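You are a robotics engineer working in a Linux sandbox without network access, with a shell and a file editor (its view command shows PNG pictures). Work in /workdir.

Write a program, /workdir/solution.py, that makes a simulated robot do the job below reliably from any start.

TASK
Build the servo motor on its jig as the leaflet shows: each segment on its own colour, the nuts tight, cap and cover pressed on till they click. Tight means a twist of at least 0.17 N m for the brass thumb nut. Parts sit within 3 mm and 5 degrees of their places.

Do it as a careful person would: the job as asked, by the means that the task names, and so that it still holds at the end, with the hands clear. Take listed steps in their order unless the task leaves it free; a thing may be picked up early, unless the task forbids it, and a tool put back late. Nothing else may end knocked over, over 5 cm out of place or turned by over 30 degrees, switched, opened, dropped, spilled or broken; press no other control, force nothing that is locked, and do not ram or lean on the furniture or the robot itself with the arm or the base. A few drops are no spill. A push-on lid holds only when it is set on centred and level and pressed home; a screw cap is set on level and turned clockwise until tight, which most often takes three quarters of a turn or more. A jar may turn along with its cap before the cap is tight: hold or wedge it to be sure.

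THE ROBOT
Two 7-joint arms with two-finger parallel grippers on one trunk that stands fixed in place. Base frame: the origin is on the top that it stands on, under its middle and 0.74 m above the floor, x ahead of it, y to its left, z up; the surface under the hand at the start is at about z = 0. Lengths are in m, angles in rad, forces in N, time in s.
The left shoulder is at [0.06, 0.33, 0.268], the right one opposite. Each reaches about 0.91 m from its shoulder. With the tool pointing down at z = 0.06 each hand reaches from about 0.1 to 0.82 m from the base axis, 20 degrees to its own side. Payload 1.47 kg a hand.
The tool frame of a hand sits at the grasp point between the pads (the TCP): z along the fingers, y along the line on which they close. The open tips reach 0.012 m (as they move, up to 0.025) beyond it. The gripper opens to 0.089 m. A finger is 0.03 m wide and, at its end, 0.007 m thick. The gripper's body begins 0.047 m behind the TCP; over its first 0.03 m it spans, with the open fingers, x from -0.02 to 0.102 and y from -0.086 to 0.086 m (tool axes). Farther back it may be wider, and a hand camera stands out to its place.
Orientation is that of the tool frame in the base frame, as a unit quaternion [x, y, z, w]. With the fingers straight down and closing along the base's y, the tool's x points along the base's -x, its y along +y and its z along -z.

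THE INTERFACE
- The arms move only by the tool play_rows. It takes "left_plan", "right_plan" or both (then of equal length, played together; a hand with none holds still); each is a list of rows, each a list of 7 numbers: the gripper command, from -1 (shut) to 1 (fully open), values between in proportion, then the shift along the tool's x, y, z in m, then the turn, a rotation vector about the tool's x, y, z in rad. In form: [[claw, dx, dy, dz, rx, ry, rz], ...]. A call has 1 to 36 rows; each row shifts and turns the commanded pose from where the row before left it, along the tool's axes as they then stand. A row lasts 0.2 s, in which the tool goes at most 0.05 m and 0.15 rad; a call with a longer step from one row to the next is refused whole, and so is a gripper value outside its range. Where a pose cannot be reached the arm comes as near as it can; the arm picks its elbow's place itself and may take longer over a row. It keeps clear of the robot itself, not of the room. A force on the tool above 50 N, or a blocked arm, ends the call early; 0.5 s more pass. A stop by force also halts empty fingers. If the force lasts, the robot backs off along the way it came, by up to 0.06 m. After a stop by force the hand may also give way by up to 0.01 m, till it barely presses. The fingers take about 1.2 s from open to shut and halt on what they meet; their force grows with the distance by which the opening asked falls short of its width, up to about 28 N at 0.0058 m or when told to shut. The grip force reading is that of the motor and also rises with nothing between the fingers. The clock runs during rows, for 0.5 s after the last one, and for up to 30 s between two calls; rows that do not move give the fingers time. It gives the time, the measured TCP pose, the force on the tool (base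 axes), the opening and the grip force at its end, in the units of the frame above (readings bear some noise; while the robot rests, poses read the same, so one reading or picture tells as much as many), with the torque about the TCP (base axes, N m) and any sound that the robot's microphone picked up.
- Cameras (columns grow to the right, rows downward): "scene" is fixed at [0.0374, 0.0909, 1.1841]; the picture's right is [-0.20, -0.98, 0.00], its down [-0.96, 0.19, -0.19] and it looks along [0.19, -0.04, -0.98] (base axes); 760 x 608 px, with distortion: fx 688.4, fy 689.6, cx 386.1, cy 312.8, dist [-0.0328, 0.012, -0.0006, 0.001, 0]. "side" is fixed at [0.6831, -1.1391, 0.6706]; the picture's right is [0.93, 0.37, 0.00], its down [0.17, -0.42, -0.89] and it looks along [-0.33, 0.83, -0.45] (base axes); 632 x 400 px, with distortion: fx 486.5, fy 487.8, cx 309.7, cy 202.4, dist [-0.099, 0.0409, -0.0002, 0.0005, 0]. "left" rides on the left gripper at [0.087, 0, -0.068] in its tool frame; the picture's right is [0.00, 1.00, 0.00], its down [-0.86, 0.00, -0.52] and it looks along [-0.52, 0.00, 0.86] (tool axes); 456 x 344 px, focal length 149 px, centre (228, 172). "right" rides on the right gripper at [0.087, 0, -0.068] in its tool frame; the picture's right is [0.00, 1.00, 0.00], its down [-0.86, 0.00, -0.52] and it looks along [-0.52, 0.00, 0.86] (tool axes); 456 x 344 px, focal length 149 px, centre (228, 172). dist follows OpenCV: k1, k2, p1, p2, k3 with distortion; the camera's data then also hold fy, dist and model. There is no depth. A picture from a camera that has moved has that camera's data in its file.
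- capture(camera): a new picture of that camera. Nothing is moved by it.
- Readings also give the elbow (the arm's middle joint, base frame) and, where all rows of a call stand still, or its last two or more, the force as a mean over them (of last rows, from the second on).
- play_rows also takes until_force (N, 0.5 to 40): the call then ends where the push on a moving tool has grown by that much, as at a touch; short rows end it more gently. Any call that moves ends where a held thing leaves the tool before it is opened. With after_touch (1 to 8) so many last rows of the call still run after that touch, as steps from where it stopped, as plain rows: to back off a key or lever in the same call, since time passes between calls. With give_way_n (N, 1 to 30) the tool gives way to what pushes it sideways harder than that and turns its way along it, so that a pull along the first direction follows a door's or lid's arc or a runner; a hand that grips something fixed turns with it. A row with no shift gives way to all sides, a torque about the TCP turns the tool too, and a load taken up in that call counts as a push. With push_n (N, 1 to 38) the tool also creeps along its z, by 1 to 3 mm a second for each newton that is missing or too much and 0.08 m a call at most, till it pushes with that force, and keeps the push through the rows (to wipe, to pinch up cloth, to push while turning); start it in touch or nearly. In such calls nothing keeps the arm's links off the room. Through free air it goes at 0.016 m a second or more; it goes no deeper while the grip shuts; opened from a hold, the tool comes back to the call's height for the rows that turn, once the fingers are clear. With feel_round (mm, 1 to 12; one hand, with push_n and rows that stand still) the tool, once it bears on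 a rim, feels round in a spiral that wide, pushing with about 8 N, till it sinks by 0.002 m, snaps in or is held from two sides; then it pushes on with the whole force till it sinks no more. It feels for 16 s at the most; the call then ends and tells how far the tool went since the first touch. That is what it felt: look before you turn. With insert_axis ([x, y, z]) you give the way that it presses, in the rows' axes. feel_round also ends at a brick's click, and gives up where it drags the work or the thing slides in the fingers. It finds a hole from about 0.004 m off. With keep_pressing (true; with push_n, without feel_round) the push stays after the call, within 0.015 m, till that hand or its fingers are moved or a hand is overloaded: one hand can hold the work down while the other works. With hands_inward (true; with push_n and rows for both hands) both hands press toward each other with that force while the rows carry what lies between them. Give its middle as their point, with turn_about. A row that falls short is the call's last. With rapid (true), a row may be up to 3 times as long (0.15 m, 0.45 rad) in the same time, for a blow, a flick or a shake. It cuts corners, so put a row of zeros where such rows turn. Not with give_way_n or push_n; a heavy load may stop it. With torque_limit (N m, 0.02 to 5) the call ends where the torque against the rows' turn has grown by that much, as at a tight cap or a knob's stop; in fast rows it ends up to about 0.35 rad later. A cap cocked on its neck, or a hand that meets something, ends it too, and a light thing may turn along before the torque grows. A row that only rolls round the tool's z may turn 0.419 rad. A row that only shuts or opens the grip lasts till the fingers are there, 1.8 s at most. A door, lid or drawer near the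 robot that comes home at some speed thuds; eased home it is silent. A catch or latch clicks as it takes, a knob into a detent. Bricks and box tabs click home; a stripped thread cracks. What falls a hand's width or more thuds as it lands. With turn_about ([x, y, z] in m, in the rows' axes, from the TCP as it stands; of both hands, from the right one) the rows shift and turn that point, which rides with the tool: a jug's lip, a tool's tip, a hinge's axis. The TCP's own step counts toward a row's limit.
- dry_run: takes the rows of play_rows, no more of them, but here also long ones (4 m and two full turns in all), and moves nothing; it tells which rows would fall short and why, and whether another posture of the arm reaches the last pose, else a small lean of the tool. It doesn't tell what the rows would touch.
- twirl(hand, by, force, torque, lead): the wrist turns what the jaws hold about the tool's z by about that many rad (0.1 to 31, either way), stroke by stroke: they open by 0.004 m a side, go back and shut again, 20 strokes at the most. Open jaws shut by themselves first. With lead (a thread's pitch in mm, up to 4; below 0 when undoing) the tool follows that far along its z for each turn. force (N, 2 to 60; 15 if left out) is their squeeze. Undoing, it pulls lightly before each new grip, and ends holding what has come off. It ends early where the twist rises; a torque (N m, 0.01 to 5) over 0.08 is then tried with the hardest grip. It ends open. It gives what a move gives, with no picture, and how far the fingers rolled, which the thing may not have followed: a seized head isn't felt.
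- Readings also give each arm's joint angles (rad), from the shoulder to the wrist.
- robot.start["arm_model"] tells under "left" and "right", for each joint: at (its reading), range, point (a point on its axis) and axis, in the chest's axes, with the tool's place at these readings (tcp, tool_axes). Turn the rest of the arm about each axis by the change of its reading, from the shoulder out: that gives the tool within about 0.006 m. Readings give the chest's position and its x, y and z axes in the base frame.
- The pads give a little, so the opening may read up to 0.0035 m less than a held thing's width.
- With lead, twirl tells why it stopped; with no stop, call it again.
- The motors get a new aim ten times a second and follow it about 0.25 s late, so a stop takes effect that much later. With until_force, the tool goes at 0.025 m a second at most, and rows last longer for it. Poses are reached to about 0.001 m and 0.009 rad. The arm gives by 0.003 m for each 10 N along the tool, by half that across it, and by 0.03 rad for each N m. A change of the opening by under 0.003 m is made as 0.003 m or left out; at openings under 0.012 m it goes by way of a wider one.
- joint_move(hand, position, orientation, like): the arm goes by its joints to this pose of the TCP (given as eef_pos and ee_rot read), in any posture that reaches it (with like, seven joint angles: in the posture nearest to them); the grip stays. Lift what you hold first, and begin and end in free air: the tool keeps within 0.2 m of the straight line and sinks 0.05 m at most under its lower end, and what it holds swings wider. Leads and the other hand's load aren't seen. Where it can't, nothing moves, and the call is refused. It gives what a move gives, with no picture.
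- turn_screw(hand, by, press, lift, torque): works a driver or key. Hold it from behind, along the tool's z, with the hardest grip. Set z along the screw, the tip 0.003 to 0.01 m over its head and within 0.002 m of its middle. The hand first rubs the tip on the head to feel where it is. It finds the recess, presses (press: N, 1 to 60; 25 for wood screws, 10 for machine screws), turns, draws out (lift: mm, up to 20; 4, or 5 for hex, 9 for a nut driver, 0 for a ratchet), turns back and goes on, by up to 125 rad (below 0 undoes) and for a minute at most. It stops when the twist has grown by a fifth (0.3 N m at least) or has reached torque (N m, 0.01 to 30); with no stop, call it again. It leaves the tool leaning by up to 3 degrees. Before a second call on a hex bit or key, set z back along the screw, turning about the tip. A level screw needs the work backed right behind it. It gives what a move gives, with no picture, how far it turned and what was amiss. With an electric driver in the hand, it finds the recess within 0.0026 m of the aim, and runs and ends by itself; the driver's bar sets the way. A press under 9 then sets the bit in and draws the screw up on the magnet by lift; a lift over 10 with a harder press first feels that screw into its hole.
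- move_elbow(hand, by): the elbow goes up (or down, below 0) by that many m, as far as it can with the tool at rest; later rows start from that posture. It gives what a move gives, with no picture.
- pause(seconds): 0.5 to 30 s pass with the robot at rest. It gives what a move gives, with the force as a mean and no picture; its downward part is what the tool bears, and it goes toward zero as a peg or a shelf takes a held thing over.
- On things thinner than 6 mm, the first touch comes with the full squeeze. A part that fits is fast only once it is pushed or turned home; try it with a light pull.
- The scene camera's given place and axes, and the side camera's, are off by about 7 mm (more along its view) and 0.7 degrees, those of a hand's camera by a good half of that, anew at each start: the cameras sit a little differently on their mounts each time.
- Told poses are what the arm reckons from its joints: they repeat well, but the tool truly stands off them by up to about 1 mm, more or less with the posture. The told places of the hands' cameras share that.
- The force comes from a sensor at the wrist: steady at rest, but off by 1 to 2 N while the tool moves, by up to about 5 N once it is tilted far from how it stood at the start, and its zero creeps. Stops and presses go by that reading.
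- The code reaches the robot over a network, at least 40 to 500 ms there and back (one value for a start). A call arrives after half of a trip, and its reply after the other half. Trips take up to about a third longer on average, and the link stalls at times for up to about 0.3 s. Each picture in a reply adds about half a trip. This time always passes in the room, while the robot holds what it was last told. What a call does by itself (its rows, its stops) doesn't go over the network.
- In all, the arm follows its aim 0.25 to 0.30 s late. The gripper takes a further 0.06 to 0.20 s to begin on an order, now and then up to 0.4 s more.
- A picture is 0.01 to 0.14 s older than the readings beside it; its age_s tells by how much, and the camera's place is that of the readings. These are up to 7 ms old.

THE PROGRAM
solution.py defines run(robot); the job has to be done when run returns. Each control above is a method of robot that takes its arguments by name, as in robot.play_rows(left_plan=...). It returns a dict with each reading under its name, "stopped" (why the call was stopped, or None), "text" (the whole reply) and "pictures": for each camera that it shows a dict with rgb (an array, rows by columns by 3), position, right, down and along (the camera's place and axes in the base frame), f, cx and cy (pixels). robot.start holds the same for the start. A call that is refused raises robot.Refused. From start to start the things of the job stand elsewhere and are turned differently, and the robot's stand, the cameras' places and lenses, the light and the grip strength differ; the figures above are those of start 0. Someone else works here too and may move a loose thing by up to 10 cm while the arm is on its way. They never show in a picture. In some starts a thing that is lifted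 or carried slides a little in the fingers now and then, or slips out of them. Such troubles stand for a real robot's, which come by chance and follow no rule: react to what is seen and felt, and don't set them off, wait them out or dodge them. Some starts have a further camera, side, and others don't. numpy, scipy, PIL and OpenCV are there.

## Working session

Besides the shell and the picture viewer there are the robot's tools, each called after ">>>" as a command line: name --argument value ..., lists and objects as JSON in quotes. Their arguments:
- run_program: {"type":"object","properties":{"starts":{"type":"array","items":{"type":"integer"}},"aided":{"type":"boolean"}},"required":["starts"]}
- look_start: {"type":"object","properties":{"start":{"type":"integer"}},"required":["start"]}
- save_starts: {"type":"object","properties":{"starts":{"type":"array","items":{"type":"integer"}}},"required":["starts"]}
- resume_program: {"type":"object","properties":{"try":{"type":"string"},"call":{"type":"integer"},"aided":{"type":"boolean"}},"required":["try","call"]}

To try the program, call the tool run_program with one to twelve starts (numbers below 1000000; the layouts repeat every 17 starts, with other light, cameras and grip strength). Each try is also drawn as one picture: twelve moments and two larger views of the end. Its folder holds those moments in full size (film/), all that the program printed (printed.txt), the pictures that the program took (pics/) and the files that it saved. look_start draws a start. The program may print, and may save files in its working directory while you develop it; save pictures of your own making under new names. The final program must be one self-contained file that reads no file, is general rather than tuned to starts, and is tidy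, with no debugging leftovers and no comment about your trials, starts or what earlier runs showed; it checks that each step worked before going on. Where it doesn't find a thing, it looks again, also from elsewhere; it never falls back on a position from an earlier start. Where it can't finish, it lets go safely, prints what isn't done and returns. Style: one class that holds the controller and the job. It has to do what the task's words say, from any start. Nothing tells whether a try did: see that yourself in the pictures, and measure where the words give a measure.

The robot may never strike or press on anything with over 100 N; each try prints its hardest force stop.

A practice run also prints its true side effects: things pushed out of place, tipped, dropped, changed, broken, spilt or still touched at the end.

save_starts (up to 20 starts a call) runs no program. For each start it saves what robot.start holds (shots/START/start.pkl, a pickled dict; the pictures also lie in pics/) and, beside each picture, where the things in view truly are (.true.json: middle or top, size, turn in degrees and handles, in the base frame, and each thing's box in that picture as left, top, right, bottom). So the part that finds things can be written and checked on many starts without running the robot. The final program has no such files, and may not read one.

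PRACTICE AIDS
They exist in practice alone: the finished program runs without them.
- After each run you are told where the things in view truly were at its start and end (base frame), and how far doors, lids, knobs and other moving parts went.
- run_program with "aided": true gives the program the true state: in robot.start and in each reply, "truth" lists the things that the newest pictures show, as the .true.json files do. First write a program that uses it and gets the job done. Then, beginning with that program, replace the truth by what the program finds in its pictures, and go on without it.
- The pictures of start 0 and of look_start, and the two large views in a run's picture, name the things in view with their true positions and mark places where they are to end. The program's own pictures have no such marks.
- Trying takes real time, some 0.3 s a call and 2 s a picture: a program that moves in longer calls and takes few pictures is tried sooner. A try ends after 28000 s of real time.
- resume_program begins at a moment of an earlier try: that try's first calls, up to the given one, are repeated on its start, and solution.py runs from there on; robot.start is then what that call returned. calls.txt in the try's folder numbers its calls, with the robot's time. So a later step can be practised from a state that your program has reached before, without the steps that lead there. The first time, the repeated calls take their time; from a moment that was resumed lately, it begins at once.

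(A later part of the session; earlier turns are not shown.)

```bash
cd /workdir; cat src/d_robot.py
```

```text
class ServoBuilder:
    """Finds the jig and the parts, and builds the motor step by step."""

    def __init__(self, robot):
        self.robot = robot
        self.now = robot.start
        chest = np.array(robot.start['chest position'])
        self.arms = {}
        for hand in SIDES:
            model = {name: np.array(value, float) for name, value in robot.start['arm_model'][hand].items()}
            self.arms[hand] = Record(at=model['at'], limits=model['range'], points=model['point'] + chest, axes=model['axis'],
                                     tcp=model['tcp'] + chest, tool=model['tool_axes'].T, shoulder=model['point'][1] + chest)
        self.aims = {hand: self.pose(hand) for hand in SIDES}
        self.opening = {hand: WIDE for hand in SIDES}
        self.mounts = {hand: np.zeros(6) for hand in SIDES}
        self.jig = {}
        self.colours = []
        self.loose = []
        self.built = []
        self.tight = False
        self.clicked = False
        self.misses = []
        self.mishaps = []
        self.target = None
        self.held = None
        self.active = None
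        self.room = None
        self.background = []

    # ------------------------------------------------------------ readings and plain moves

    def pose(self, hand):
        return np.array(self.now[hand + '_eef_pos']), Rotation.from_quat(self.now[hand + '_ee_rot']).as_matrix()

    def height(self, hand):
        return self.now[hand + '_eef_pos'][2]

    def width(self, hand):
        return self.now[hand + '_grip_width']

    def note(self, hand, reply, aim=None):
        """Takes in the reply to a move towards an aim; gives why it stopped, and raises if the part in the hand is gone."""
        self.now, stopped = reply, reply['stopped'] or ''
        self.clicked |= 'snap' in reply['text'] or 'click' in reply['text']
        if aim is None or stopped and TOUCHED not in stopped:
            aim = self.pose(hand)
        elif stopped:
            start, way = self.aims[hand][0], aim[0] - self.aims[hand][0]
            aim = start + way * ((self.pose(hand)[0] - start) @ way) / (way @ way + 1e-12), aim[1]
        self.aims[hand] = aim
        if LOOSENED in stopped:
            self.now = self.robot.pause(seconds=1.5)
        if self.held and self.width(hand) < max(self.opening[hand] + 0.4 * MM, self.held.grip.width - 5 * MM):
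            held, self.held = self.held, None
            position, axes = self.pose(hand)
            held.part.pose = np.r_[(position - axes @ held.grip.axes.T @ held.grip.position)[:2], 0]
            held.part.lost, held.part.fallen, held.part.foot = True, True, position[2] - held.grip.position[2]
            self.loose.append(held.part)
            raise RuntimeError(f'the {held.part.kind} slipped out of the fingers')
        return stopped

    def follow(self, hand, poses, **options):
        """Takes the tool through poses, one to a row; each row makes up for the rounding of the last."""
        claw, (position, axes), rows = float(np.clip(2 * self.opening[hand] / WIDE - 1, -1, 1)), self.aims[hand], []
        for point, frame in poses:
            row = np.round(np.r_[(point - position) @ axes, turn_between(axes, frame)], 4)
            rows.append([claw, *row.tolist()])
            position, axes = position + axes @ row[:3], axes @ turn(row[3:])
        reply = self.robot.play_rows(**{hand + '_plan': rows}, **options)
        return self.note(hand, reply, None if 'push_n' in options or 'out of reach' in reply['text'] else (position, axes))

    def glide(self, hand, position, axes=None, pace=30 * MM, **options):
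        """A straight move at so much a row; gives why it stopped, if it did."""
        goal = self.aims[hand][1] if axes is None else axes
        for _ in range(8):
            here, stand = self.aims[hand]
            roll = turn_between(stand, goal)
            length = max(norm(position - here) / pace, norm(roll) / 0.12)
            shares = eased(length) if pace > 10 * MM else np.linspace(0, 1, int(length) + 2)[1:]
            poses = [(here + share * (position - here), stand @ turn(share * roll)) for share in shares[:MOST_ROWS]]
            stopped = self.follow(hand, poses, **options)
            if LOOSENED not in stopped and (stopped or len(shares) <= MOST_ROWS):
                break
        return stopped

    def set_opening(self, hand, width):
        self.opening[hand] = min(width, WIDE)
        self.glide(hand, *self.aims[hand])
        return self.width(hand)

    def move(self, hand, position, axes=None):
        """A straight move through free air; tells whether the arm reached its end."""
        stopped = self.glide(hand, position, axes)
        if stopped:
            raise RuntimeError(f'the {hand} arm was stopped: {stopped}')
        return norm(self.pose(hand)[0] - position) < 4 * MM

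    def lower(self, hand, z, force=4, pace=2 * MM):
        """Straight down to this height; tells whether it met something on the way."""
        here = self.aims[hand][0]
        return z < here[2] - 0.2 * MM and bool(self.glide(hand, np.r_[here[:2], z], pace=pace, until_force=force))

    # ------------------------------------------------------------ the arms' reach

    def forward(self, hand, joints):
        """The tool's position and axes at these joint angles, and how they change with each."""
        arm, about, shift, axes, points = self.arms[hand], np.eye(3), np.zeros(3), [], []
        for axis, point, change in zip(arm.axes, arm.points, joints - arm.at):
            axes.append(about @ axis)
            points.append(about @ point + shift)
            about = about @ turn(axis * change)
            shift = points[-1] - about @ point
        position = about @ arm.tcp + shift
        return position, about @ arm.tool, np.vstack([np.cross(axes, position - points).T, np.transpose(axes)])

    def solve(self, hand, position, axes, joints):
        """Joint angles for a pose, near the given ones."""
        for _ in range(25):
            here, stand, slopes = self.forward(hand, joints)
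            error = np.r_[position - here, stand @ turn_between(stand, axes)]
            if norm(error) < 2e-4:
                break
            change = slopes.T @ np.linalg.solve(slopes @ slopes.T + 1e-4 * np.eye(6), error)
            joints = np.clip(joints + change / max(1, norm(change) / 0.4), *self.arms[hand].limits.T)
        return joints

    def wrist(self, hand, position, axes):
        """The wrist's bearing, level distance and height as seen from the shoulder, for one position or an array of them."""
        x, y, z = np.moveaxis(position - WRIST_LENGTH * axes[:, 2] - self.arms[hand].shoulder, -1, 0)
        return np.arctan2(y, x), np.hypot(x, y), z

    def upright_posture(self, hand, position, axes):
        """Joint angles with the elbow straight above the line from the shoulder to the wrist."""
        bearing, out, up = self.wrist(hand, position, axes)
        upper, fore, span = norm(UPPER_ARM), norm(FOREARM), np.hypot(out - WRIST_OFFSET, up)
        lift = np.arccos(np.clip((upper ** 2 + span ** 2 - fore ** 2) / (2 * upper * span), -1, 1))
        bend = np.arccos(np.clip((upper ** 2 + fore ** 2 - span ** 2) / (2 * upper * fore), -1, 1))
        shoulder = np.arctan2(out - WRIST_OFFSET, up) - lift - np.arctan2(*UPPER_ARM)
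        elbow = np.pi - bend + np.arctan2(*UPPER_ARM) + np.arctan2(*FOREARM)
        roll = -wrap(yaw_of(axes) - bearing - np.pi)
        guess = np.array([-SIDES[hand] * bearing, shoulder, 0, elbow, 0, np.pi - shoulder - elbow, -SIDES[hand] * roll])
        return self.solve(hand, position, axes, np.clip(guess, *self.arms[hand].limits.T))

    def reaches(self, hand, position, axes):
        """Whether the upright posture takes the tool to a pose with the elbow up and all joints clear of their limits."""
        joints = self.upright_posture(hand, position, axes)
        return (norm(self.forward(hand, joints)[0] - position) < MM and abs(joints[2]) < 1 and joints[5] > 0.4
                and abs(joints[:, None] - self.arms[hand].limits).min() > 0.1)

    def strain(self, hand, position, axes, lift=50 * MM):
        """How awkward a pose is for the arm, with room to lift from it; infinite where it is out of reach."""
        bearing, out, up = self.wrist(hand, position, axes)
        far, near = np.hypot(out - WRIST_OFFSET, up + lift), np.hypot(out, up)
        roll = abs(wrap(yaw_of(axes) - bearing - np.pi))
        own = self.arms[hand].shoulder[:2]

        def distance(shoulder, point=np.zeros(3)):
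            return np.linalg.norm((position + axes @ point)[..., :2] - shoulder, axis=-1)

        inner = np.minimum(distance(own), distance(own, CAMERA) - 0.03)
        across = np.min([distance(own * (1, -1), point) + slack for point, slack in ((0 * UP, 0), (-WRIST_LENGTH * UP, 0), (CAMERA, 0.045))], 0)
        beyond = (far > 0.64) | (near < 0.19) | (roll > 2.85) | (inner < 0.095) | (abs(bearing) > 2.3) | (across < 0.2)
        limits = ramp(far, 0.56, 0.64), ramp(near, 0.25, 0.19), ramp(across, 0.27, 0.2), ramp(inner, 0.115, 0.085)
        return np.where(beyond, np.inf, 3 * np.sum(np.square(limits), 0) + 0.1 * roll + 1.5 * ramp(roll, 2.4, 2.85))[()]

    def within_reach(self, hand, position, axes, z):
        """The point at this height over a position, moved in or out as far as the upright posture needs."""
        point = np.r_[position[:2], z]
        bearing, out, up = self.wrist(hand, point, axes)
        nearest, farthest = (WRIST_OFFSET + np.sqrt(max(span ** 2 - up ** 2, 0.09 ** 2)) for span in (0.15, 0.638))
        return point + heading3(bearing) * (np.clip(out, nearest, farthest) - out)

    # ------------------------------------------------------------ room to move

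    def obstacles(self, without=None, motor=True, loose=True):
        """The blocks of the robot's mast, bases and feet, the jig, the loose things and what is built so far."""
        blocks = [[(0, 0, 0, 0, 0.04, 1, 0)], [(*arm.shoulder[:2], 0, 0, 0.05, 0.15, 0) for arm in self.arms.values()],
                  [(0, 0, 0, 0, 0.055, 0.03, 0)], [(*arm.shoulder[:2], 0, 0, 0.068, 0.02, 0) for arm in self.arms.values()]]
        blocks += [blocks_at(JIG, pose) for pose in list(self.jig.values())[:motor]]
        blocks += [blocks_at(part.model, part.pose, part.foot) for part in self.loose * loose + self.built * motor
                   if part is not without and not part.lost]
        return np.vstack(blocks)

    def from_plate(self, places):
        """The level distance of each place from the jig's plate."""
        return gaps_beside(blocks_at(JIG, next(iter(self.jig.values())))[:1], places)[..., 0]

    def gap(self, points, blocks):
        """The least distance from the points to the blocks, and that to the fixed things of the room."""
        blocks = blocks[gaps_beside(blocks, points.mean(0)) < 0.25]
        to_blocks = np.maximum(gaps_beside(blocks, points), points[:, 2:] - blocks[:, 5]).min(initial=1)
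        return to_blocks, np.maximum(self.room[tuple(cell_of(points).T)], points[:, 2:] - LEVELS).min()

    def body(self, hand):
        """Points of the hand as it is now, and of what it holds, in tool axes."""
        points = hand_points(self.width(hand))
        if self.held:
            hold, outline = self.held.grip, self.held.part.model.outline[:, :3]
            foot = np.vstack([outline * (share, share, 0) for share in (1, 0.7, 0.35)]) - UP * self.held.sag
            points = np.vstack([points, (foot - hold.position) @ hold.axes])
        return points

    def awkwardness(self, hand, position, axes, width, blocks):
        """The cost of a tool pose by its reach and the room round it; infinite where it cannot be taken."""
        cost = self.strain(hand, position, axes)
        if cost == np.inf:
            return cost
        to_blocks, to_room = self.gap(position + hand_points(width) @ axes.T, blocks)
        if to_blocks < -6 * MM:
            return np.inf
        cost += 2 * sum(hand == side and norm(position - point) < 15 * MM and norm(turn_between(axes, frame)) < 0.2 for side, point, frame in self.mishaps)
        return cost + 2.5 * ramp(to_blocks, 10 * MM, 0) ** 2 + 60 * ramp(to_blocks, 1.5 * MM, -6 * MM) + 12 * ramp(to_room, 25 * MM, 0) ** 2

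    def hover(self, hand, position, axes, margin=18 * MM):
        """The lowest point straight above a position at which the hand is clear of everything."""
        points, blocks = position + self.body(hand) @ axes.T, self.obstacles()[POSTS:]
        for lift in np.arange(0, 0.2, 8 * MM):
            to_blocks, to_room = self.gap(points + UP * lift, blocks)
            if min(to_blocks, points[:, 2].min() + lift) > margin and (self.held or to_room > 5 * MM or lift > 0.11):
                break
        return position + UP * lift

    def rise(self, hand, z=None):
        """Straight up, gently at first: to this height or into free air, as far as the arm reaches there."""
        here, axes = self.aims[hand]
        z = self.hover(hand, here, axes)[2] if z is None else z
        if z > here[2] + MM:
            self.glide(hand, np.r_[here[:2], min(z, here[2] + 7 * MM)], pace=3.5 * MM)
        if z > here[2] + 8 * MM:
            self.glide(hand, np.r_[here[:2], z], pace=20 * MM)

    def travel(self, hand, position, axes):
        """From free air to free air, as low as the things on the way allow; ends as near as the arm's reach allows."""
        if self.active not in (None, hand):
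            self.park(self.active)
        self.active = hand
        (here, stand), points, blocks = self.pose(hand), self.body(hand), self.obstacles()

        def least_gap(poses):
            return min(min(self.gap(point + points @ frame.T, blocks)) for point, frame, *_ in poses)

        needed, routes = min(30 * MM, least_gap([(here, stand), (position, axes)]) - 3 * MM), []
        for z in np.arange(max(here[2], position[2]), 0.47, 25 * MM):
            first, last = self.within_reach(hand, here, stand, z), self.within_reach(hand, position, axes, z)
            begin = self.solve(hand, first, stand, np.array(self.now[hand + '_joint angles']))
            end = self.upright_posture(hand, last, axes)
            poses = [self.forward(hand, joints) for joints in np.linspace(begin, end, 8 + int(10 * norm(end - begin)))]
            poses += [(point, stand) for point in np.linspace(here, first, 5)] + [(point, axes) for point in np.linspace(last, position, 5)]
            routes.append((least_gap(poses), -z, first, last, begin, end))
            if routes[-1][0] >= needed:
                break
        _, _, first, last, begin, end = max(routes, key=lambda route: route[:2])
        if norm(first - here) > 4 * MM:
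            self.move(hand, first)
        for joints in np.linspace(begin, end, int(abs(end[0] - begin[0]) / 1.2) + 2)[1:-1]:
            self.swing(hand, *self.forward(hand, joints)[:2], joints)
        self.swing(hand, last, axes, end)
        if norm(last - position) > 0.5 * MM:
            self.move(hand, position, axes)

    def swing(self, hand, position, axes, joints):
        reply = self.robot.joint_move(hand=hand, position=position.tolist(), like=joints.tolist(),
                                      orientation=Rotation.from_matrix(axes).as_quat().tolist())
        stopped = self.note(hand, reply, (position, axes))
        if stopped and LOOSENED not in stopped:
            raise RuntimeError(f'the {hand} arm was stopped: {stopped}')

    def route(self, hand, position, axes):
        """Poses, a row apart, that take the held part to above a pose: low over the mat, round the other things, up beside the jig."""
        (here, stand), blocks, points = self.aims[hand], self.obstacles(), self.body(hand) @ axes.T
        posts, things = (tops_near(some, GRID[::2, ::2], 13 * MM) for some in (blocks[:POSTS], blocks[POSTS:]))
        everything = np.max([posts, things, ((self.room[::2, ::2] < 25 * MM) * LEVELS).max(2)], 0)
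        to_climb = np.maximum(things, ((self.room[::2, ::2] < 4 * MM) * np.minimum(LEVELS, 0.12)).max(2))

        def clear_height(places, angle, ground=everything):
            turned = points @ turn(UP * angle).T
            cells = cell_of(places[..., None, :2] + turned[:, :2]) // 2
            return (ground[cells[..., 0], cells[..., 1]] - turned[:, 2]).max(-1) + CARRY_GAP

        ends = np.array([np.r_[here[:2], wrap(yaw_of(stand) - yaw_of(axes))], np.r_[position[:2], 0]])
        first, last = cell_of(np.array([ends.min(0) - 0.16, ends.max(0) + 0.16])) // 4 * 4
        places = GRID[first[0]:last[0] + 1:4, first[1]:last[1] + 1:4]
        crowding, on_jig = ramp(gaps_beside(blocks, places).min(2), 80 * MM, 20 * MM), self.from_plate(places) < 30 * MM
        heights = np.dstack([np.maximum(clear_height(places, angle), on_jig * max(here[2], position[2])) for angle in ANY_YAW])
        strains = np.dstack([self.strain(hand, np.dstack([places, heights[..., k]]), turn(UP * angle) @ axes, 0) for k, angle in enumerate(ANY_YAW)])
        costs = 1 + crowding[..., None] + (heights - heights.min()) / (12 * MM) + np.minimum(strains, 500)
        steps = np.array([4 * CELL, 4 * CELL, ANY_YAW[1]])
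        nodes = np.round((ends - np.r_[places[0, 0], 0]) / steps).astype(int) % costs.shape
        path = cheapest_path(costs, *nodes) * steps + np.r_[places[0, 0], 0]
        path = np.vstack([ends[0], path, ends[1]])
        path[::-1, 2] = np.unwrap(path[::-1, 2])
        for _ in range(4):
            path[1:-1] = (path[:-2] + 2 * path[1:-1] + path[2:]) / 4
        z = maximum_filter(np.array([clear_height(place, place[2], to_climb) for place in path]), 5, mode='nearest')
        z[-1] = max(z[-1], position[2])
        z = grey_closing(z, 9, mode='nearest')
        on_jig = self.from_plate(path) < 30 * MM
        z = np.maximum(z, on_jig * z[on_jig].max(initial=0))
        path = np.vstack([np.r_[ends[0, :2], path[0, 2], here[2]], np.c_[path, z]])
        changes = np.diff(path, axis=0) / (22 * MM, 22 * MM, 0.13, 25 * MM)
        changes[changes[:, 3] < 0, 3] *= 4
        rows = np.r_[0, np.linalg.norm(changes, axis=1).cumsum()]
        marks = rows[-1] * eased(rows[-1])
        path = np.transpose([np.interp(marks, rows, column) for column in path.T])
        return [(np.array([x, y, z]), turn(UP * angle) @ axes) for x, y, angle, z in path]

    def carry(self, position, axes):
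        """Takes the held part to the free air above a pose; by the joints if the arm cannot follow the low route."""
        hand = self.held.hand
        self.rise(hand)
        here, stand = self.aims[hand]
        level = turn(UP * (yaw_of(stand) - yaw_of(axes))) @ axes
        if norm(turn_between(stand, level)) > 0.04:
            self.move(hand, here + UP * 30 * MM, level)
        for _ in range(2):
            poses = self.route(hand, position, axes)
            for begin in range(0, len(poses), MOST_ROWS):
                stopped = self.follow(hand, poses[begin:begin + MOST_ROWS])
                if stopped and LOOSENED not in stopped:
                    raise RuntimeError(f'the {hand} arm was stopped: {stopped}')
                if norm(self.aims[hand][0] - poses[begin:begin + MOST_ROWS][-1][0]) > 3 * MM:
                    break
            if norm(self.aims[hand][0][:2] - position[:2]) < 10 * MM and self.move(hand, np.r_[position[:2], self.aims[hand][0][2]], axes):
                return
        self.travel(hand, poses[-1][0], axes)

    def polar_pose(self, hand, radius, bearing, z):
        """A pose by its distance and outward bearing from the shoulder, with the camera looking back."""
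        bearing *= SIDES[hand]
        return np.r_[self.arms[hand].shoulder[:2] + radius * heading(bearing), z], pointing_down(bearing + np.pi)

    def park(self, hand):
        self.active = None
        self.travel(hand, *self.polar_pose(hand, 0.47, 1.1, 0.36))
        self.active = None
```

```bash
cd /workdir; cat src/e_look.py
```

```text
    # ------------------------------------------------------------ looking

    def look(self, hand):
        return make_view(self.robot.capture(camera=hand)['pictures'][hand], self.mounts[hand])

    def map_room(self, heights):
        """Keeps, for each height level, how far each cell is from anything fixed that reaches it."""
        heights = cv2.morphologyEx(cv2.morphologyEx(heights, cv2.MORPH_OPEN, np.ones((3, 3))), cv2.MORPH_CLOSE, np.ones((7, 7)))
        self.room = np.dstack([CELL * cv2.distanceTransform((heights < level - 15 * MM).astype('u1'), cv2.DIST_L2, 3) for level in LEVELS])

    def survey(self):
        """Pictures of the whole bench from above everything that stands on it."""
        views = []
        for hand in SIDES:
            for radius, bearing in SURVEY:
                self.travel(hand, *self.polar_pose(hand, radius, bearing, 0.34))
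                views.append(self.look(hand))
        return views

    def views_round(self, hand, xy, stations, back=35 * MM):
        """Pictures of a place with the camera so far back from it; a station is a turn away from the easiest yaw, and a height."""
        views, bearing = [], self.wrist(hand, np.r_[xy, 0], pointing_down(0))[0]
        for away, z in stations:
            axes = pointing_down(bearing + np.pi + away)
            position = self.within_reach(hand, np.r_[xy, z] + axes[:, 0] * (back - CAMERA[0]), axes, z)
            while position[2] < 0.34 and min(self.gap(position + self.body(hand) @ axes.T, self.obstacles())) < 20 * MM:
                position = self.within_reach(hand, position, axes, position[2] + 20 * MM)
            if self.strain(hand, position, axes, -10 * MM) < np.inf:
                self.travel(hand, position, axes)
                views.append(self.look(hand))
        return views

    def calibrate(self, hand, guess):
        """Finds the camera's mount and the jig's pose, as this arm reckons it, from close pictures of the jig."""
        views = self.views_round(hand, guess[:2], ((0, 0.27), (-0.7, 0.18), (-2.1, 0.18), (0.7, 0.18), (2.1, 0.18)))
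        if not views:
            raise RuntimeError(f'the {hand} arm does not reach the jig')
        numbers, agreement = fit_edges(views, JIG_RIMS, guess, [5 * MM, 5 * MM, 2 * DEG] + [4 * MM] * 3 + [0.007] * 3,
                                       (8, 6, 4, 3, 2, 2), JIG_TABS)
        if agreement < 0.45 or norm(numbers[3:6]) > 25 * MM:
            raise RuntimeError(f'the {hand} camera did not make out the jig')
        self.jig[hand], self.mounts[hand][:] = numbers[:3], numbers[3:9]
        return views

    def read_colours(self, views):
        """The colour of each pocket: the two of each colour that suit the pictures best."""
        spots = np.vstack([circle(3, 28, 6, (31, 0)), circle(2.5, 12, 4, (55, 0))])
        spots = placed(around(spots, POCKETS), next(iter(self.jig.values()))).reshape(len(POCKETS), -1, 5)
        votes = {colour: sum(sample(likeness(view.raw, colour), project(view, spots)).mean(1) for view in views) for colour in COLOURS}
        return max(set(itertools.permutations(COLOURS * 2)), key=lambda order: sum(votes[colour][k] for k, colour in enumerate(order)))

    def off_fixtures(self):
        """The cells in which a loose part can stand."""
        return (tops_near(self.obstacles()[:2 * POSTS], GRID, 3 * MM) == 0) & (self.from_plate(GRID) > 3 * MM)

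    def get_bearings(self):
        """Finds the jig, its colours, the parts and the fixed things round them."""
        self.map_room(np.zeros(CELLS, 'f4'))
        for hand in SIDES:
            self.move(hand, np.r_[self.pose(hand)[0][:2], 0.36])
        self.park('right')
        views = self.survey()
        found = sightings(views, JIG, np.ones(CELLS, bool), most=4)
        if not found or found[0][0] < 0.07:
            raise RuntimeError('the jig is not to be seen')
        self.map_room(carve(views))
        close = [view for hand in ('right', 'left') for view in self.calibrate(hand, found[0][1])]
        self.colours = self.read_colours(close)
        heights = carve(views + close)
        self.map_room(cv2.morphologyEx(heights, cv2.MORPH_OPEN, cv2.getStructuringElement(cv2.MORPH_ELLIPSE, (35, 35))))
        self.take_stock(views + close, np.ones(CELLS, bool), 0.05)
        self.background = blank_out(views + close, self.loose)
        heights[tops_near(self.obstacles()[2 * POSTS:], GRID, 20 * MM) > 0] = 0
        self.map_room(heights)

    def ledges(self):
        """The surfaces of the jig and the motor on which a part could come to rest: their cells by their heights."""
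        blocks = self.obstacles(motor=True, loose=False)[2 * POSTS:]
        tops = tops_near(blocks[blocks[:, 3] + blocks[:, 4] > 15 * MM], GRID, 6 * MM)
        return {float(top): tops == top for top in np.unique(tops)[1:]}

    def credit(self, thing):
        """The score of something that was spotted, less what speaks against it; what was there all along is no lost part."""
        score = thing.score * 0.7 ** sum(thing.kind == kind and norm(thing.pose[:2] - place) < 12 * MM for kind, place in self.misses)
        if thing.fallen and score > 0.1:
            score -= 0.8 * settle(seen_from(self.background, thing.foot), thing.model, thing.pose[:2], cluttered=True)[1]
        if self.from_plate(thing.pose) > 30 * MM:
            score *= 0.5 + ramp(self.room[tuple(cell_of(thing.pose))][0], 0, 18 * MM) / 2
        return score

    def take_stock(self, views, region, least):
        """Brings the list of loose parts up to date within a region of the bench; lost ones may also lie on their side or on the jig."""
        in_doubt = [part for part in self.loose if part.lost or region[tuple(cell_of(part.pose))] and not part.fallen
                    and match(views, part.model, part.pose[None], cluttered=True)[0] < 0.15]
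        settled = [part for part in self.loose + self.built if not any(part is other for other in in_doubt)]
        wanted = {kind: model.count - sum(part.kind == kind for part in settled) for kind, model in SHAPES.items()}
        lost, spotted = {part.kind for part in self.loose if part.lost}, []
        for foot, cells in [(0, self.off_fixtures()), *self.ledges().items()]:
            rest = blank_out(views, [part for part in settled if part.foot + part.model.top > foot + 5 * MM])
            for kind in lost if foot else filter(wanted.get, wanted):
                spotted += spot(rest, kind, cells & region, foot, kind in lost)
        for thing in spotted:
            thing.score = self.credit(thing)
        for thing in recognise([thing for thing in spotted if thing.score > least], wanted):
            known = [part for part in in_doubt if part.kind == thing.kind]
            if known:
                old = min(known, key=lambda part: norm(part.pose[:2] - thing.pose[:2]))
                in_doubt, self.loose = others(in_doubt, old), others(self.loose, old)
                thing.fallen = old.lost or thing.model is not SHAPES[thing.kind]
            self.loose.append(thing)

    def candidates(self, kind):
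        """The loose parts of a kind. Lost parts are looked for round their last place, and everywhere if none of this kind is left."""
        def known():
            return [part for part in self.loose if part.kind == kind and not part.lost]

        def views_near(xy):
            hand = min(SIDES, key=lambda hand: abs(norm(xy - self.arms[hand].shoulder[:2]) - 0.4))
            return self.views_round(hand, xy, ((0, 0.3), (-0.8, 0.2), (-2.2, 0.2), (0.8, 0.2), (2.2, 0.2)), 55 * MM)

        for place in [part.pose[:2] for part in self.loose if part.lost and part.kind == kind]:
            self.take_stock(views_near(place), np.linalg.norm(GRID - place, axis=2) < 0.25, 0.25)
        if not known():
            self.take_stock(self.survey() + views_near(self.jig['left'][:2]), np.ones(CELLS, bool), 0.05)
        if not known():
            raise RuntimeError(f'the {kind} is not to be seen')
        return known()

    def station_over(self, hand, part, yaw):
        """A pose with the camera close above a part, or as nearly as the arm can, and the tool near this yaw."""
        top, radius, blocks, wishes, stations = part.foot + part.model.top, part.model.radius, self.obstacles(), [], []
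        for away, share, tilt in itertools.product((0, 0.8, -0.8, 1.6, -1.6, 2.4, -2.4), (1, 0.5, 0, -0.5), (0, -0.25, 0.25, -0.45)):
            axes = pointing_down(yaw + away, tilt)
            place = part.pose[:2] + (axes[:, 0] * max(0, radius / 2 - 12 * MM) - share * axes @ CAMERA)[:2]
            positions = np.array([(*place, z) for z in top + np.arange(55, 200, 10) * MM])
            x, _, z = ((np.r_[part.pose[:2], top] - positions) @ axes - CAMERA).T
            for position in positions[(np.arctan2(-x - radius, z) > -17 * DEG) & (np.arctan2(radius - x, z) < 36 * DEG)][:1]:
                wishes.append((0.3 * abs(away) + 3 * (1 - share) + 4 * abs(tilt) + self.strain(hand, position, axes, 20 * MM) / 2, position, axes))
        for cost, position, axes in sorted(wishes, key=lambda wish: wish[0]):
            if stations and cost > min(station[0] for station in stations) - 15 * 55 * MM:
                break
            position = self.hover(hand, position, axes)
            to_room = self.gap(position + self.body(hand) @ axes.T, blocks)[1]
            stations.append((cost + 15 * (position[2] - top) + 10 * ramp(to_room, 25 * MM, 0) + self.strain(hand, position, axes, 0) / 2, position, axes))
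        return min(stations, key=lambda station: station[0])[1:]

    def inspect(self, hand, part, yaw):
        """Looks at a part closely and gives it its exact pose and, after a fall, which way up it is."""
        self.travel(hand, *self.station_over(hand, part, yaw))
        views, fits = seen_from([self.look(hand)], part.foot), []
        for model in attitudes(part.kind, True):
            pose, score = settle(views, model, part.pose[:2], cluttered=True)
            pose = true_to_shading(views[0], pose) if model is SHAPES['cap'].lying else pose
            belief = 1 if part.fallen or model is part.model else 0.45
            for flip in (0, np.pi) if model.period > np.pi and part.kind != 'rotor' else (0,):
                spread = 3 * MM, 3 * MM, 10 * DEG * bool(model.period)
                numbers, agreement = fit_edges(views, model.rims, pose + (0, 0, flip), spread, (4, 3, 2, 1.5), swell=0.5)
                merit = belief * score * (agreement + 0.02 * np.cos(numbers[2] - part.pose[2]))
                fits.append((merit, score, agreement, model, numbers[:3] if agreement > 0.25 else pose))
        _, score, agreement, model, pose = max(fits, key=lambda fit: fit[0])
        if score > (0.2 if agreement > 0.25 else 0.45):
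            part.model, part.pose, part.seen_by, part.fallen = model, pose, hand, part.fallen or model is not part.model
            part.inverted = part.fallen and shows_underside(views[0], part)
        elif part.job:
            part.seen_by = hand
        else:
            self.lose(part, f'the {part.kind} is no longer where it was seen')

    def doubt(self, part, trouble):
        """Notes that a part could not be taken; it may have moved or may lie askew."""
        part.snags, part.seen_by, part.fallen = part.snags + 1 + part.fallen, None, True
        raise RuntimeError(trouble)

    def lose(self, part, trouble):
        part.lost, part.job = True, None
        self.misses.append((part.kind, part.pose[:2]))
        raise RuntimeError(trouble)
```

```bash
cd /workdir; head -c 29000 src/f_job.py
```

```text
    # ------------------------------------------------------------ choosing a grip

    def seat_pose(self, hand, job, yaw):
        x, y, turned = self.jig[hand]
        return np.r_[(x, y) + turn(UP * turned)[:2, :2] @ job.at, turned + yaw]

    def choose(self, parts, grips, seats, foot):
        """The cheapest way to take one of the parts and hold it at one of the seats (poses by hand), or None."""
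        best = None
        for hold, part, hand in itertools.product(sorted(grips, key=lambda hold: hold.cost), parts, SIDES):
            if best and hold.cost > best.cost:
                break
            blocks = self.obstacles(without=part)
            take, turned = min((self.awkwardness(hand, *hold_pose(hold, part.pose + (0, 0, angle), part.foot), hold.width + 10 * MM, blocks), angle)
                               for angle in turns_of(part.model))
            if take + hold.cost >= (best.cost if best else np.inf):
                continue
            blocks = self.obstacles(without=part, motor=foot == 0)
            put, seat = min(((self.awkwardness(hand, *hold_pose(hold, seat, foot), hold.width + 6 * MM, blocks), seat) for seat in seats[hand]),
                            key=lambda option: option[0])
            cost = hold.cost + take + put + 0.2 * (hand != self.active)
            if cost < (best.cost if best else np.inf):
                best = Record(cost=cost, hand=hand, part=part, grip=hold, turned=turned, seat=seat)
        return best

    def plan(self, parts, job):
        """The best way to bring one of the parts straight to its seat or, if the first lies wrong way up, to tip it where it is."""
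        part = parts[0]
        if part.model is SHAPES[part.kind] and not part.inverted:
            return self.choose(parts, job.grips, {hand: [self.seat_pose(hand, job, yaw) for yaw in job.yaws] for hand in SIDES}, job.release)
        blocks, ways = self.obstacles(without=part), []
        for hand, hold, turned in itertools.product(SIDES, tipping_grips(part), turns_of(part.model)):
            seat = part.pose + (0, 0, turned)
            poses = [hold_pose(stage, seat) for stage in (hold, hold.then)]
            cost = sum(self.awkwardness(hand, *pose, hold.width + 10 * MM, blocks) for pose in poses) + 0.2 * (hand != self.active)
            cost += 2 * np.cos(seat[2] - self.wrist(hand, poses[0][0], pointing_down(0))[0]) ** 2
            ways.append((cost, poses, Record(cost=cost, hand=hand, part=part, grip=hold, turned=turned, seat=seat)))
        for cost, poses, way in sorted(ways, key=lambda option: option[0])[:6]:
            if cost < np.inf and all(self.reaches(way.hand, *pose) for pose in poses):
                return way
        return None

    def free_spots(self, near, without=None):
        """Open places on the mat, well apart: a few that both arms reach and a few that suit one of them."""
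        spots, chosen = GRID[::7, ::7].reshape(-1, 2), []
        reach = np.array([np.linalg.norm(spots - arm.shoulder[:2], axis=1) for arm in self.arms.values()])
        room = np.minimum(gaps_beside(self.obstacles(without), spots).min(1), self.room[tuple(cell_of(spots).T)][:, 0])
        merit = np.minimum(room, 0.13) - 0.1 * np.linalg.norm(spots - near, axis=1)
        for suitable in 3 * [(reach.min(0) > 0.25) & (reach.max(0) < 0.62)] + 3 * [abs(reach.min(0) - 0.38) < 0.1]:
            chosen.append(spots[np.argmax(merit - ~suitable)])
            merit -= 0.5 * (np.linalg.norm(spots - chosen[-1], axis=1) < 70 * MM)
        return [place for place in chosen if gaps_beside(self.obstacles(without), place).min() > 30 * MM] or chosen[:1]

    def plan_relay(self, parts, job):
        """A way to move one of the parts to an open place from which it can be brought to the jig, or None."""
        ways = []
        for part in parts:
            home, foot, grips = part.pose, part.foot, bench_grips(part) + job.grips * bool(part.job)
            for place in self.free_spots(home[:2], part):
                options = []
                for yaw in np.arange(0, part.model.period or 0.1, 45 * DEG):
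                    part.pose, part.foot = np.r_[place, yaw], 0
                    onward = self.plan([part], job)
                    options += [(onward.cost + 2.5 + 2 * norm(place - home[:2]), yaw)] if onward else []
                part.pose, part.foot = home, foot
                for cost, yaw in sorted(options)[:2]:
                    if cost < min((way.cost for way in ways), default=np.inf):
                        seats = [np.r_[place, yaw + angle] for angle in turns_of(part.model)]
                        way = self.choose([part], grips, dict.fromkeys(SIDES, seats), 0)
                        ways += [Record(**{**vars(way), 'cost': way.cost + cost})] if way else []
        return cheapest(ways)

    def plan_drag(self, part):
        """The best way to draw a part towards open mat with the fingertips on its top, or None."""
        blocks, ways = self.obstacles(without=part), []
        paths = part.pose[:2] + np.linspace(0, 60 * MM, 7)[:, None, None] * heading(ANY_YAW).T
        room = np.minimum(gaps_beside(blocks[blocks[:, 5] > part.foot + MM], paths).min(2), self.room[..., 0][tuple(cell_of(paths).T)].T)
        openness = np.sqrt(np.clip(room / part.model.girth - 0.3, 0, 3)).sum(0) - 5 * abs(np.linalg.norm(paths[-1], axis=1) - 0.35)
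        seat = np.r_[paths[-1, openness.argmax()], part.pose[2]]
        for hand, hold in itertools.product(SIDES, dragging_grips(part)):
            cost = max(self.awkwardness(hand, *hold_pose(hold, pose, part.foot), 0, blocks) for pose in (part.pose, seat))
            cost += hold.cost + 20 * (part.snags < 2) - 20 * (part.snags > 1)
            ways.append(Record(cost=cost, hand=hand, part=part, grip=hold, turned=0, seat=seat))
        return cheapest(way for way in ways if way.cost < np.inf)

    # ------------------------------------------------------------ taking and putting

    def come_down(self, hand, position, axes, spare=0, pace=4 * MM):
        """To a pose by way of the free air above it; tells whether it met something on the way down."""
        self.target = hand, position, axes
        if self.held:
            self.carry(position + UP * spare, axes)
            self.move(hand, np.minimum(self.hover(hand, position + UP * spare, axes, 8 * MM), self.aims[hand][0] + (1, 1, 0)))
        else:
            self.travel(hand, self.hover(hand, position + UP * spare, axes), axes)
        return bool(self.glide(hand, position, pace=pace, until_force=6))

    def take(self, way):
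        """Closes the fingers on a part whose exact pose is known."""
        hand, part, hold = way.hand, way.part, way.grip
        position, axes = hold_pose(hold, part.pose + (0, 0, way.turned), part.foot)
        self.set_opening(hand, hold.width + 10 * MM)
        lead_in = axes[:, 2] * 25 * MM * bool(hold.then)
        met = self.come_down(hand, position - lead_in, axes, 15 * MM * part.fallen, (4 - 1.5 * part.fallen) * MM)
        if met or hold.then and self.glide(hand, position, pace=2.5 * MM, until_force=6):
            self.doubt(part, f'the fingers met something on their way to the {part.kind}')
        width = self.set_opening(hand, hold.width - 2 * MM if part.kind == 'seal' else 0)
        if abs(width - hold.width + MM) > 3.5 * MM:
            self.set_opening(hand, max(width, hold.width) + 8 * MM)
            self.doubt(part, f'the fingers did not close on the {part.kind}')
        miss = (self.pose(hand)[0] - position) @ axes * (1, 0, 1)
        self.loose, part.seen_by, part.job, part.snags = others(self.loose, part), None, None, 0
        self.held = Record(hand=hand, part=part, sag=0, grip=Record(width=hold.width, axes=hold.axes, position=hold.position + hold.axes @ miss))

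    def drag(self, way):
        """Sets the fingertips on a part and draws it to another place, where it has to be looked for."""
        hand, part = way.hand, way.part
        position, axes = hold_pose(way.grip, part.pose, part.foot)
        self.set_opening(hand, 0)
        if not self.come_down(hand, position - UP * 0.6 * part.model.blocks[0, 5], axes, 25 * MM, 2.5 * MM):
            self.lose(part, f'the {part.kind} is not to be felt where it was seen')
        here, shift = self.aims[hand][0], np.r_[way.seat[:2] - part.pose[:2], 0]
        self.follow(hand, [(here + share * shift, axes) for share in np.linspace(0, 1, 21)], push_n=5, until_force=15)
        self.mishaps.append(self.target)
        part.pose, part.lost, part.job = way.seat, True, None
        self.rise(hand)

    def foot_height(self):
        return self.height(self.held.hand) - self.held.grip.position[2]

    def let_go(self, parts, seat, foot):
        """Opens the fingers a little and enters the part in a list at its new place."""
        held, self.held = self.held, None
        held.part.pose, held.part.foot = seat, foot
        parts.append(held.part)
        self.set_opening(held.hand, held.grip.width + 6 * MM)

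    def put_down(self, seat):
        hand, hold = self.held.hand, self.held.grip
        if not self.come_down(hand, *hold_pose(hold, seat, 6 * MM)):
            self.lower(hand, hold.position[2] - 3 * MM, force=3, pace=1.5 * MM)
        self.let_go(self.loose, seat, 0)

    def tip(self, way):
        """Turns the part just taken a quarter turn about the line on which the fingers close."""
        position, axes = hold_pose(way.grip.then, way.seat, 25 * MM)
        self.rise(way.hand, self.height(way.hand) + 25 * MM)
        before = self.aims[way.hand]
        self.move(way.hand, position, axes)
        if norm(turn_between(self.pose(way.hand)[1], axes)) > 0.1:
            self.move(way.hand, *before)
            raise RuntimeError(f'the {way.hand} arm cannot turn the {way.part.kind} over')
        self.held.grip, way.part.model, way.part.inverted = way.grip.then, way.grip.model, False

    def clear_hands(self):
        """Ends with empty hands in free air."""
        if self.held:
            hand, hold, self.held.sag, self.held.part.fallen = self.held.hand, self.held.grip, 15 * MM, True
            here, blocks, width = self.pose(hand)[0][:2], self.obstacles(), hold.width + 6 * MM
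            seats = [np.r_[place, yaw] for place in self.free_spots(here) for yaw in ANY_YAW]
            self.put_down(min(seats, key=lambda seat: 3 * norm(seat[:2] - here) + self.awkwardness(hand, *hold_pose(hold, seat), width, blocks)))
        if self.active:
            self.rise(self.active)

    def best_way(self, parts, job):
        """What to do next with one of these parts; one that rests on or against the jig first goes to an open place."""
        first = parts[0]
        leaning = first.fallen and self.from_plate(placed(first.model.outline, first.pose)).min() < MM
        way = None if first.foot or leaning else self.plan(parts, job)
        if not way or way.cost > 7:
            way = cheapest([way, self.plan_relay(parts, job)])
        if not way or way.cost > 20 or way.part.snags > 1:
            way = cheapest([way, self.plan_drag(way.part if way else first)])
        if not way:
            self.lose(first, f'no hand can take the {job.kind}')
        return way

    def checked_way(self, job):
        """The best way for this step, planned anew after a close look at the part; fallen parts come first."""
        parts = self.candidates(job.kind)
        way = self.best_way([part for part in parts if part.fallen][:1] or parts, job)
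        for _ in range(3):
            if way.part.seen_by != way.hand:
                self.inspect(way.hand, way.part, yaw_of(hold_pose(way.grip, way.part.pose + (0, 0, way.turned))[1]))
                way = self.best_way([way.part], job)
        return way

    def fetch(self, job):
        """Ends holding a part for this step, after standing it up or moving it to an open place if need be; gives its seat."""
        for _ in range(9):
            way = self.checked_way(job)
            if not way.grip.width:
                self.drag(way)
                continue
            self.take(way)
            if norm(way.seat[:2] - self.seat_pose(way.hand, job, 0)[:2]) < MM:
                return way.seat
            if way.grip.then:
                self.tip(way)
            self.put_down(way.seat)
            self.rise(way.hand)
        raise RuntimeError(f'no hand can bring the {job.kind} to the jig')

    # ------------------------------------------------------------ fitting

    def insert(self, job, seat):
        """Lowers the held part into its seat, seeking the way in wherever it is caught; tells whether it is surely home."""
        hand, hold = self.held.hand, self.held.grip
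        position, axes = hold_pose(hold, seat, job.release)
        touched = self.come_down(hand, *hold_pose(hold, seat, job.entry + 4 * MM), spare=4 * MM)
        beyond = 3.5 * MM if job.release == job.foot or job.kind == 'nut' else 0
        level, centre, tries, self.clicked = np.inf, seat, 0, False
        while True:
            touched = touched or self.lower(hand, position[2] - beyond, *((4, 1.8 * MM) if job.probes is None else (2.5, 1.2 * MM)))
            if job.kind == 'shield' and 1.5 * MM < self.foot_height() - job.release < 7 * MM:
                self.lower(hand, position[2] - beyond, 7, 1.2 * MM)
            foot = self.foot_height()
            if job.kind == 'nut' and foot < job.release - 3 * MM:
                raise RuntimeError('the nut does not catch its thread')
            if foot < job.release + 1.5 * MM:
                return touched and job.release == job.foot
            print('caught', job.kind, round(foot / MM, 1))
            if foot < level - 2 * MM:
                level, centre, tries = foot, seat, 0
                if job.kind.endswith('segment') and job.probes is PROBES and self.hemmed_in(hand, seat[2]):
                    return False
            if foot > job.entry + 3 * MM or tries == (2 if job.probes is None else len(job.probes)):
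                break
            if job.probes is None:
                self.follow(hand, [self.aims[hand]] * 3, push_n=6, feel_round=4, insert_axis=np.round(-UP @ axes, 3).tolist())
                if norm(self.pose(hand)[0][:2] - position[:2]) > 4.5 * MM:
                    raise RuntimeError(f'the {job.kind} slid off its place')
            else:
                seat = centre + turn(UP * centre[2]) @ job.probes[tries]
                self.rise(hand, self.height(hand) + 2.5 * MM)
                self.glide(hand, *hold_pose(hold, seat, self.aims[hand][0][2] - hold.position[2]), pace=1.5 * MM, until_force=3)
            touched, tries = False, tries + 1
        if foot < min(job.release + 6 * MM, job.entry - 3 * MM):
            return False
        raise RuntimeError(f'the {job.kind} does not go into its place')

    def hemmed_in(self, hand, yaw):
        """Whether something keeps the held part from moving in this direction, as the wall of its pocket does."""
        here = self.aims[hand][0] + UP * 3 * MM
        self.glide(hand, here, pace=2 * MM)
        blocked = self.glide(hand, here + 4 * MM * heading3(yaw), pace=0.8 * MM, until_force=3.5)
        self.glide(hand, here, pace=2 * MM)
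        return bool(blocked)

    def press(self, hand, forces):
        """Pushes down harder and harder; tells whether something clicked home."""
        for force in forces:
            if not self.clicked:
                self.lower(hand, self.height(hand) - 4 * MM - force * 0.4 * MM, force, pace=1.3 * MM)
        return self.clicked

    def easiest(self, job, holds, foot, without):
        """Of these ways to have the fingers on a fitted part, the best: its hand, the hold, and the tool's position and axes."""
        def cost(hand, hold, position, axes):
            change = 0.2 * norm(turn_between(self.pose(hand)[1], axes)) + (hand != self.active)
            return hold.cost + change + self.awkwardness(hand, position, axes, hold.width, blocks)

        blocks = self.obstacles(without)
        return min(((hand, hold, *hold_pose(hold, self.seat_pose(hand, job, yaw), foot)) for hand in SIDES for hold in holds for yaw in job.yaws),
                   key=lambda option: cost(*option))

    def check(self, job, part):
        """Feels for the top of a part that should be in its place, and presses it home where it needs that."""
        self.clear_hands()
        hand, touch, position, axes = self.easiest(job, job.touches, job.foot, part)
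        self.set_opening(hand, touch.width)
        if not self.come_down(hand, position + UP * 5 * MM, axes, spare=job.entry - job.foot):
            self.lower(hand, position[2] - 4 * MM)
        above = self.height(hand) - position[2]
        print('felt', job.kind, round(above / MM, 1))
        if job.clicks and -2 * MM < above < 4 * MM:
            self.press(hand, (15, 28, 40))
            print('pressed', self.clicked, round((self.height(hand) - position[2]) / MM, 1))
        elif 1.5 * MM < above < job.release - job.foot + 4 * MM:
            self.lower(hand, position[2] - 8 * MM, 12, MM)
            self.rise(hand, self.height(hand) + 5 * MM)
            self.lower(hand, position[2] - 4 * MM)
            above = self.height(hand) - position[2]
            print('pressed', round(above / MM, 1))
        if not self.clicked if job.clicks else abs(above) > 2 * MM:
            self.built, part.foot, part.lost = others(self.built, part), job.foot + above, bool(above < -2 * MM)
            part.fallen = True
            self.loose.append(part)
            raise RuntimeError(f'the {job.kind} is not in its place')

    def fit(self, job):
        """One try at one step."""
        seat = self.seat_pose(self.active, job, job.yaws[0])
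        part = next((part for part in self.loose if part.kind == job.kind and part.lost and part.foot > job.foot - 2 * MM
                     and norm(part.pose[:2] - seat[:2]) < 12 * MM), None)
        if part:
            self.loose, home = others(self.loose, part), False
            part.model, part.pose, part.foot, part.lost = SHAPES[job.kind], seat, job.foot, False
            self.built.append(part)
        else:
            seat = self.fetch(job)
            hand, part = self.held.hand, self.held.part
            home = self.insert(job, seat)
            if job.clicks:
                home = self.press(hand, (10, 20))
            self.let_go(self.built, seat, job.foot)
        part.job = job
        if job.kind == 'nut':
            self.spin(part, 31, 0.07, job.release)
        if not home:
            self.check(job, part)

    def spin(self, nut, angle, torque, foot):
        """Turns a nut clockwise by so much, or until it takes this twist; gives how far it turned if it did, else None."""
        hand, _, position, axes = self.easiest(nut.job, [grip(34, 6.5)], foot, nut)
        if norm((self.pose(self.active)[0] - position) * (1, 1, 0.4)) < 2 * MM:
            hand = self.active
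        else:
            self.rise(self.active)
            self.set_opening(hand, 34 * MM)
            self.come_down(hand, position, axes)
        turned = 0
        while angle - turned > 0.5:
            stopped = self.note(hand, self.robot.twirl(hand=hand, by=angle - turned, torque=torque, lead=1.0))
            self.opening[hand] = self.width(hand)
            turned += abs(self.now['fingers rolled'])
            if 'twist' in stopped or 'too hard' in stopped:
                return turned
            if 'nothing' in stopped or self.now['fingers rolled'] == 0:
                break
        return None

    def tighten(self):
        """Runs the nuts down onto the shield, then tightens them in turn until none of them gives any more."""
        nuts = [part for part in self.built if part.kind == 'nut']
        for nut in nuts:
            self.spin(nut, 25, 0.07, 106 * MM)
        for _ in range(4):
            turns = [self.spin(nut, 12, 0.22, 105 * MM) for nut in nuts]
            if None not in turns and max(turns) < 1:
                break
        if None in turns:
            raise RuntimeError('a nut does not come tight')
        self.tight = True

    # ------------------------------------------------------------ the job

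    def segment_step(self, pocket, filled):
        grips = segment_grips((pocket - 1) % 6 in filled, (pocket + 1) % 6 in filled, 1 if pocket % 2 else -1)
        touches = [grip(0, 51, yaw, at=(3, 0)) for yaw in (np.pi / 2, -np.pi / 2)]
        return step(self.colours[pocket] + ' segment', grips, touches, 28, 34, 32 * heading(POCKETS[pocket]), POCKETS[pocket:pocket + 1],
                    probes=NEAR if len(filled) == 5 else PROBES)

    def segment_steps(self):
        """The segments in turn round the jig, ending at the pocket whose segment is easiest to hold aslant."""
        def cost(pocket):
            job = self.segment_step(pocket, range(6))
            way = self.plan(self.candidates(job.kind), job)
            return way.cost if way else np.inf

        last = min(range(6), key=cost)
        order = [(last + 1 + k) % 6 for k in range(6)]
        return [self.segment_step(pocket, order[:k]) for k, pocket in enumerate(order)]

    def do(self, action, *arguments, tries=20):
        """Tries a step until it has worked, shunning the poses at which something went wrong."""
        self.mishaps, self.misses, self.target = [], [], None
        for attempt in range(tries, 0, -1):
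            try:
                self.clear_hands()
                return action(*arguments)
            except (RuntimeError, self.robot.Refused) as trouble:
                print(trouble)
                self.mishaps += [self.target] * bool(self.target)
                self.target = None
                if attempt == 1:
                    raise

    def build(self):
        """The whole job in the leaflet's order."""
        self.do(self.get_bearings)
        self.do(self.fit, FIRST_BEARING)
        for job in self.do(self.segment_steps) + UP_TO_NUTS:
            self.do(self.fit, job)
        self.do(self.tighten, tries=3)
        for job in AFTER_NUTS:
            self.do(self.fit, job)

    def run(self):
        try:
            self.build()
        except (RuntimeError, self.robot.Refused):
            missing = [kind for kind, model in SHAPES.items() if kind != 'stand' and sum(part.kind == kind for part in self.built) < model.count]
            print('Not done:', ', '.join(missing + ['tightening the nuts'] * (not self.tight)))
        try:
            self.do(lambda: self.active and self.park(self.active))
        except (RuntimeError, self.robot.Refused):
            print('The hand could not be moved clear.')


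def run(robot):
    ServoBuilder(robot).run()
```

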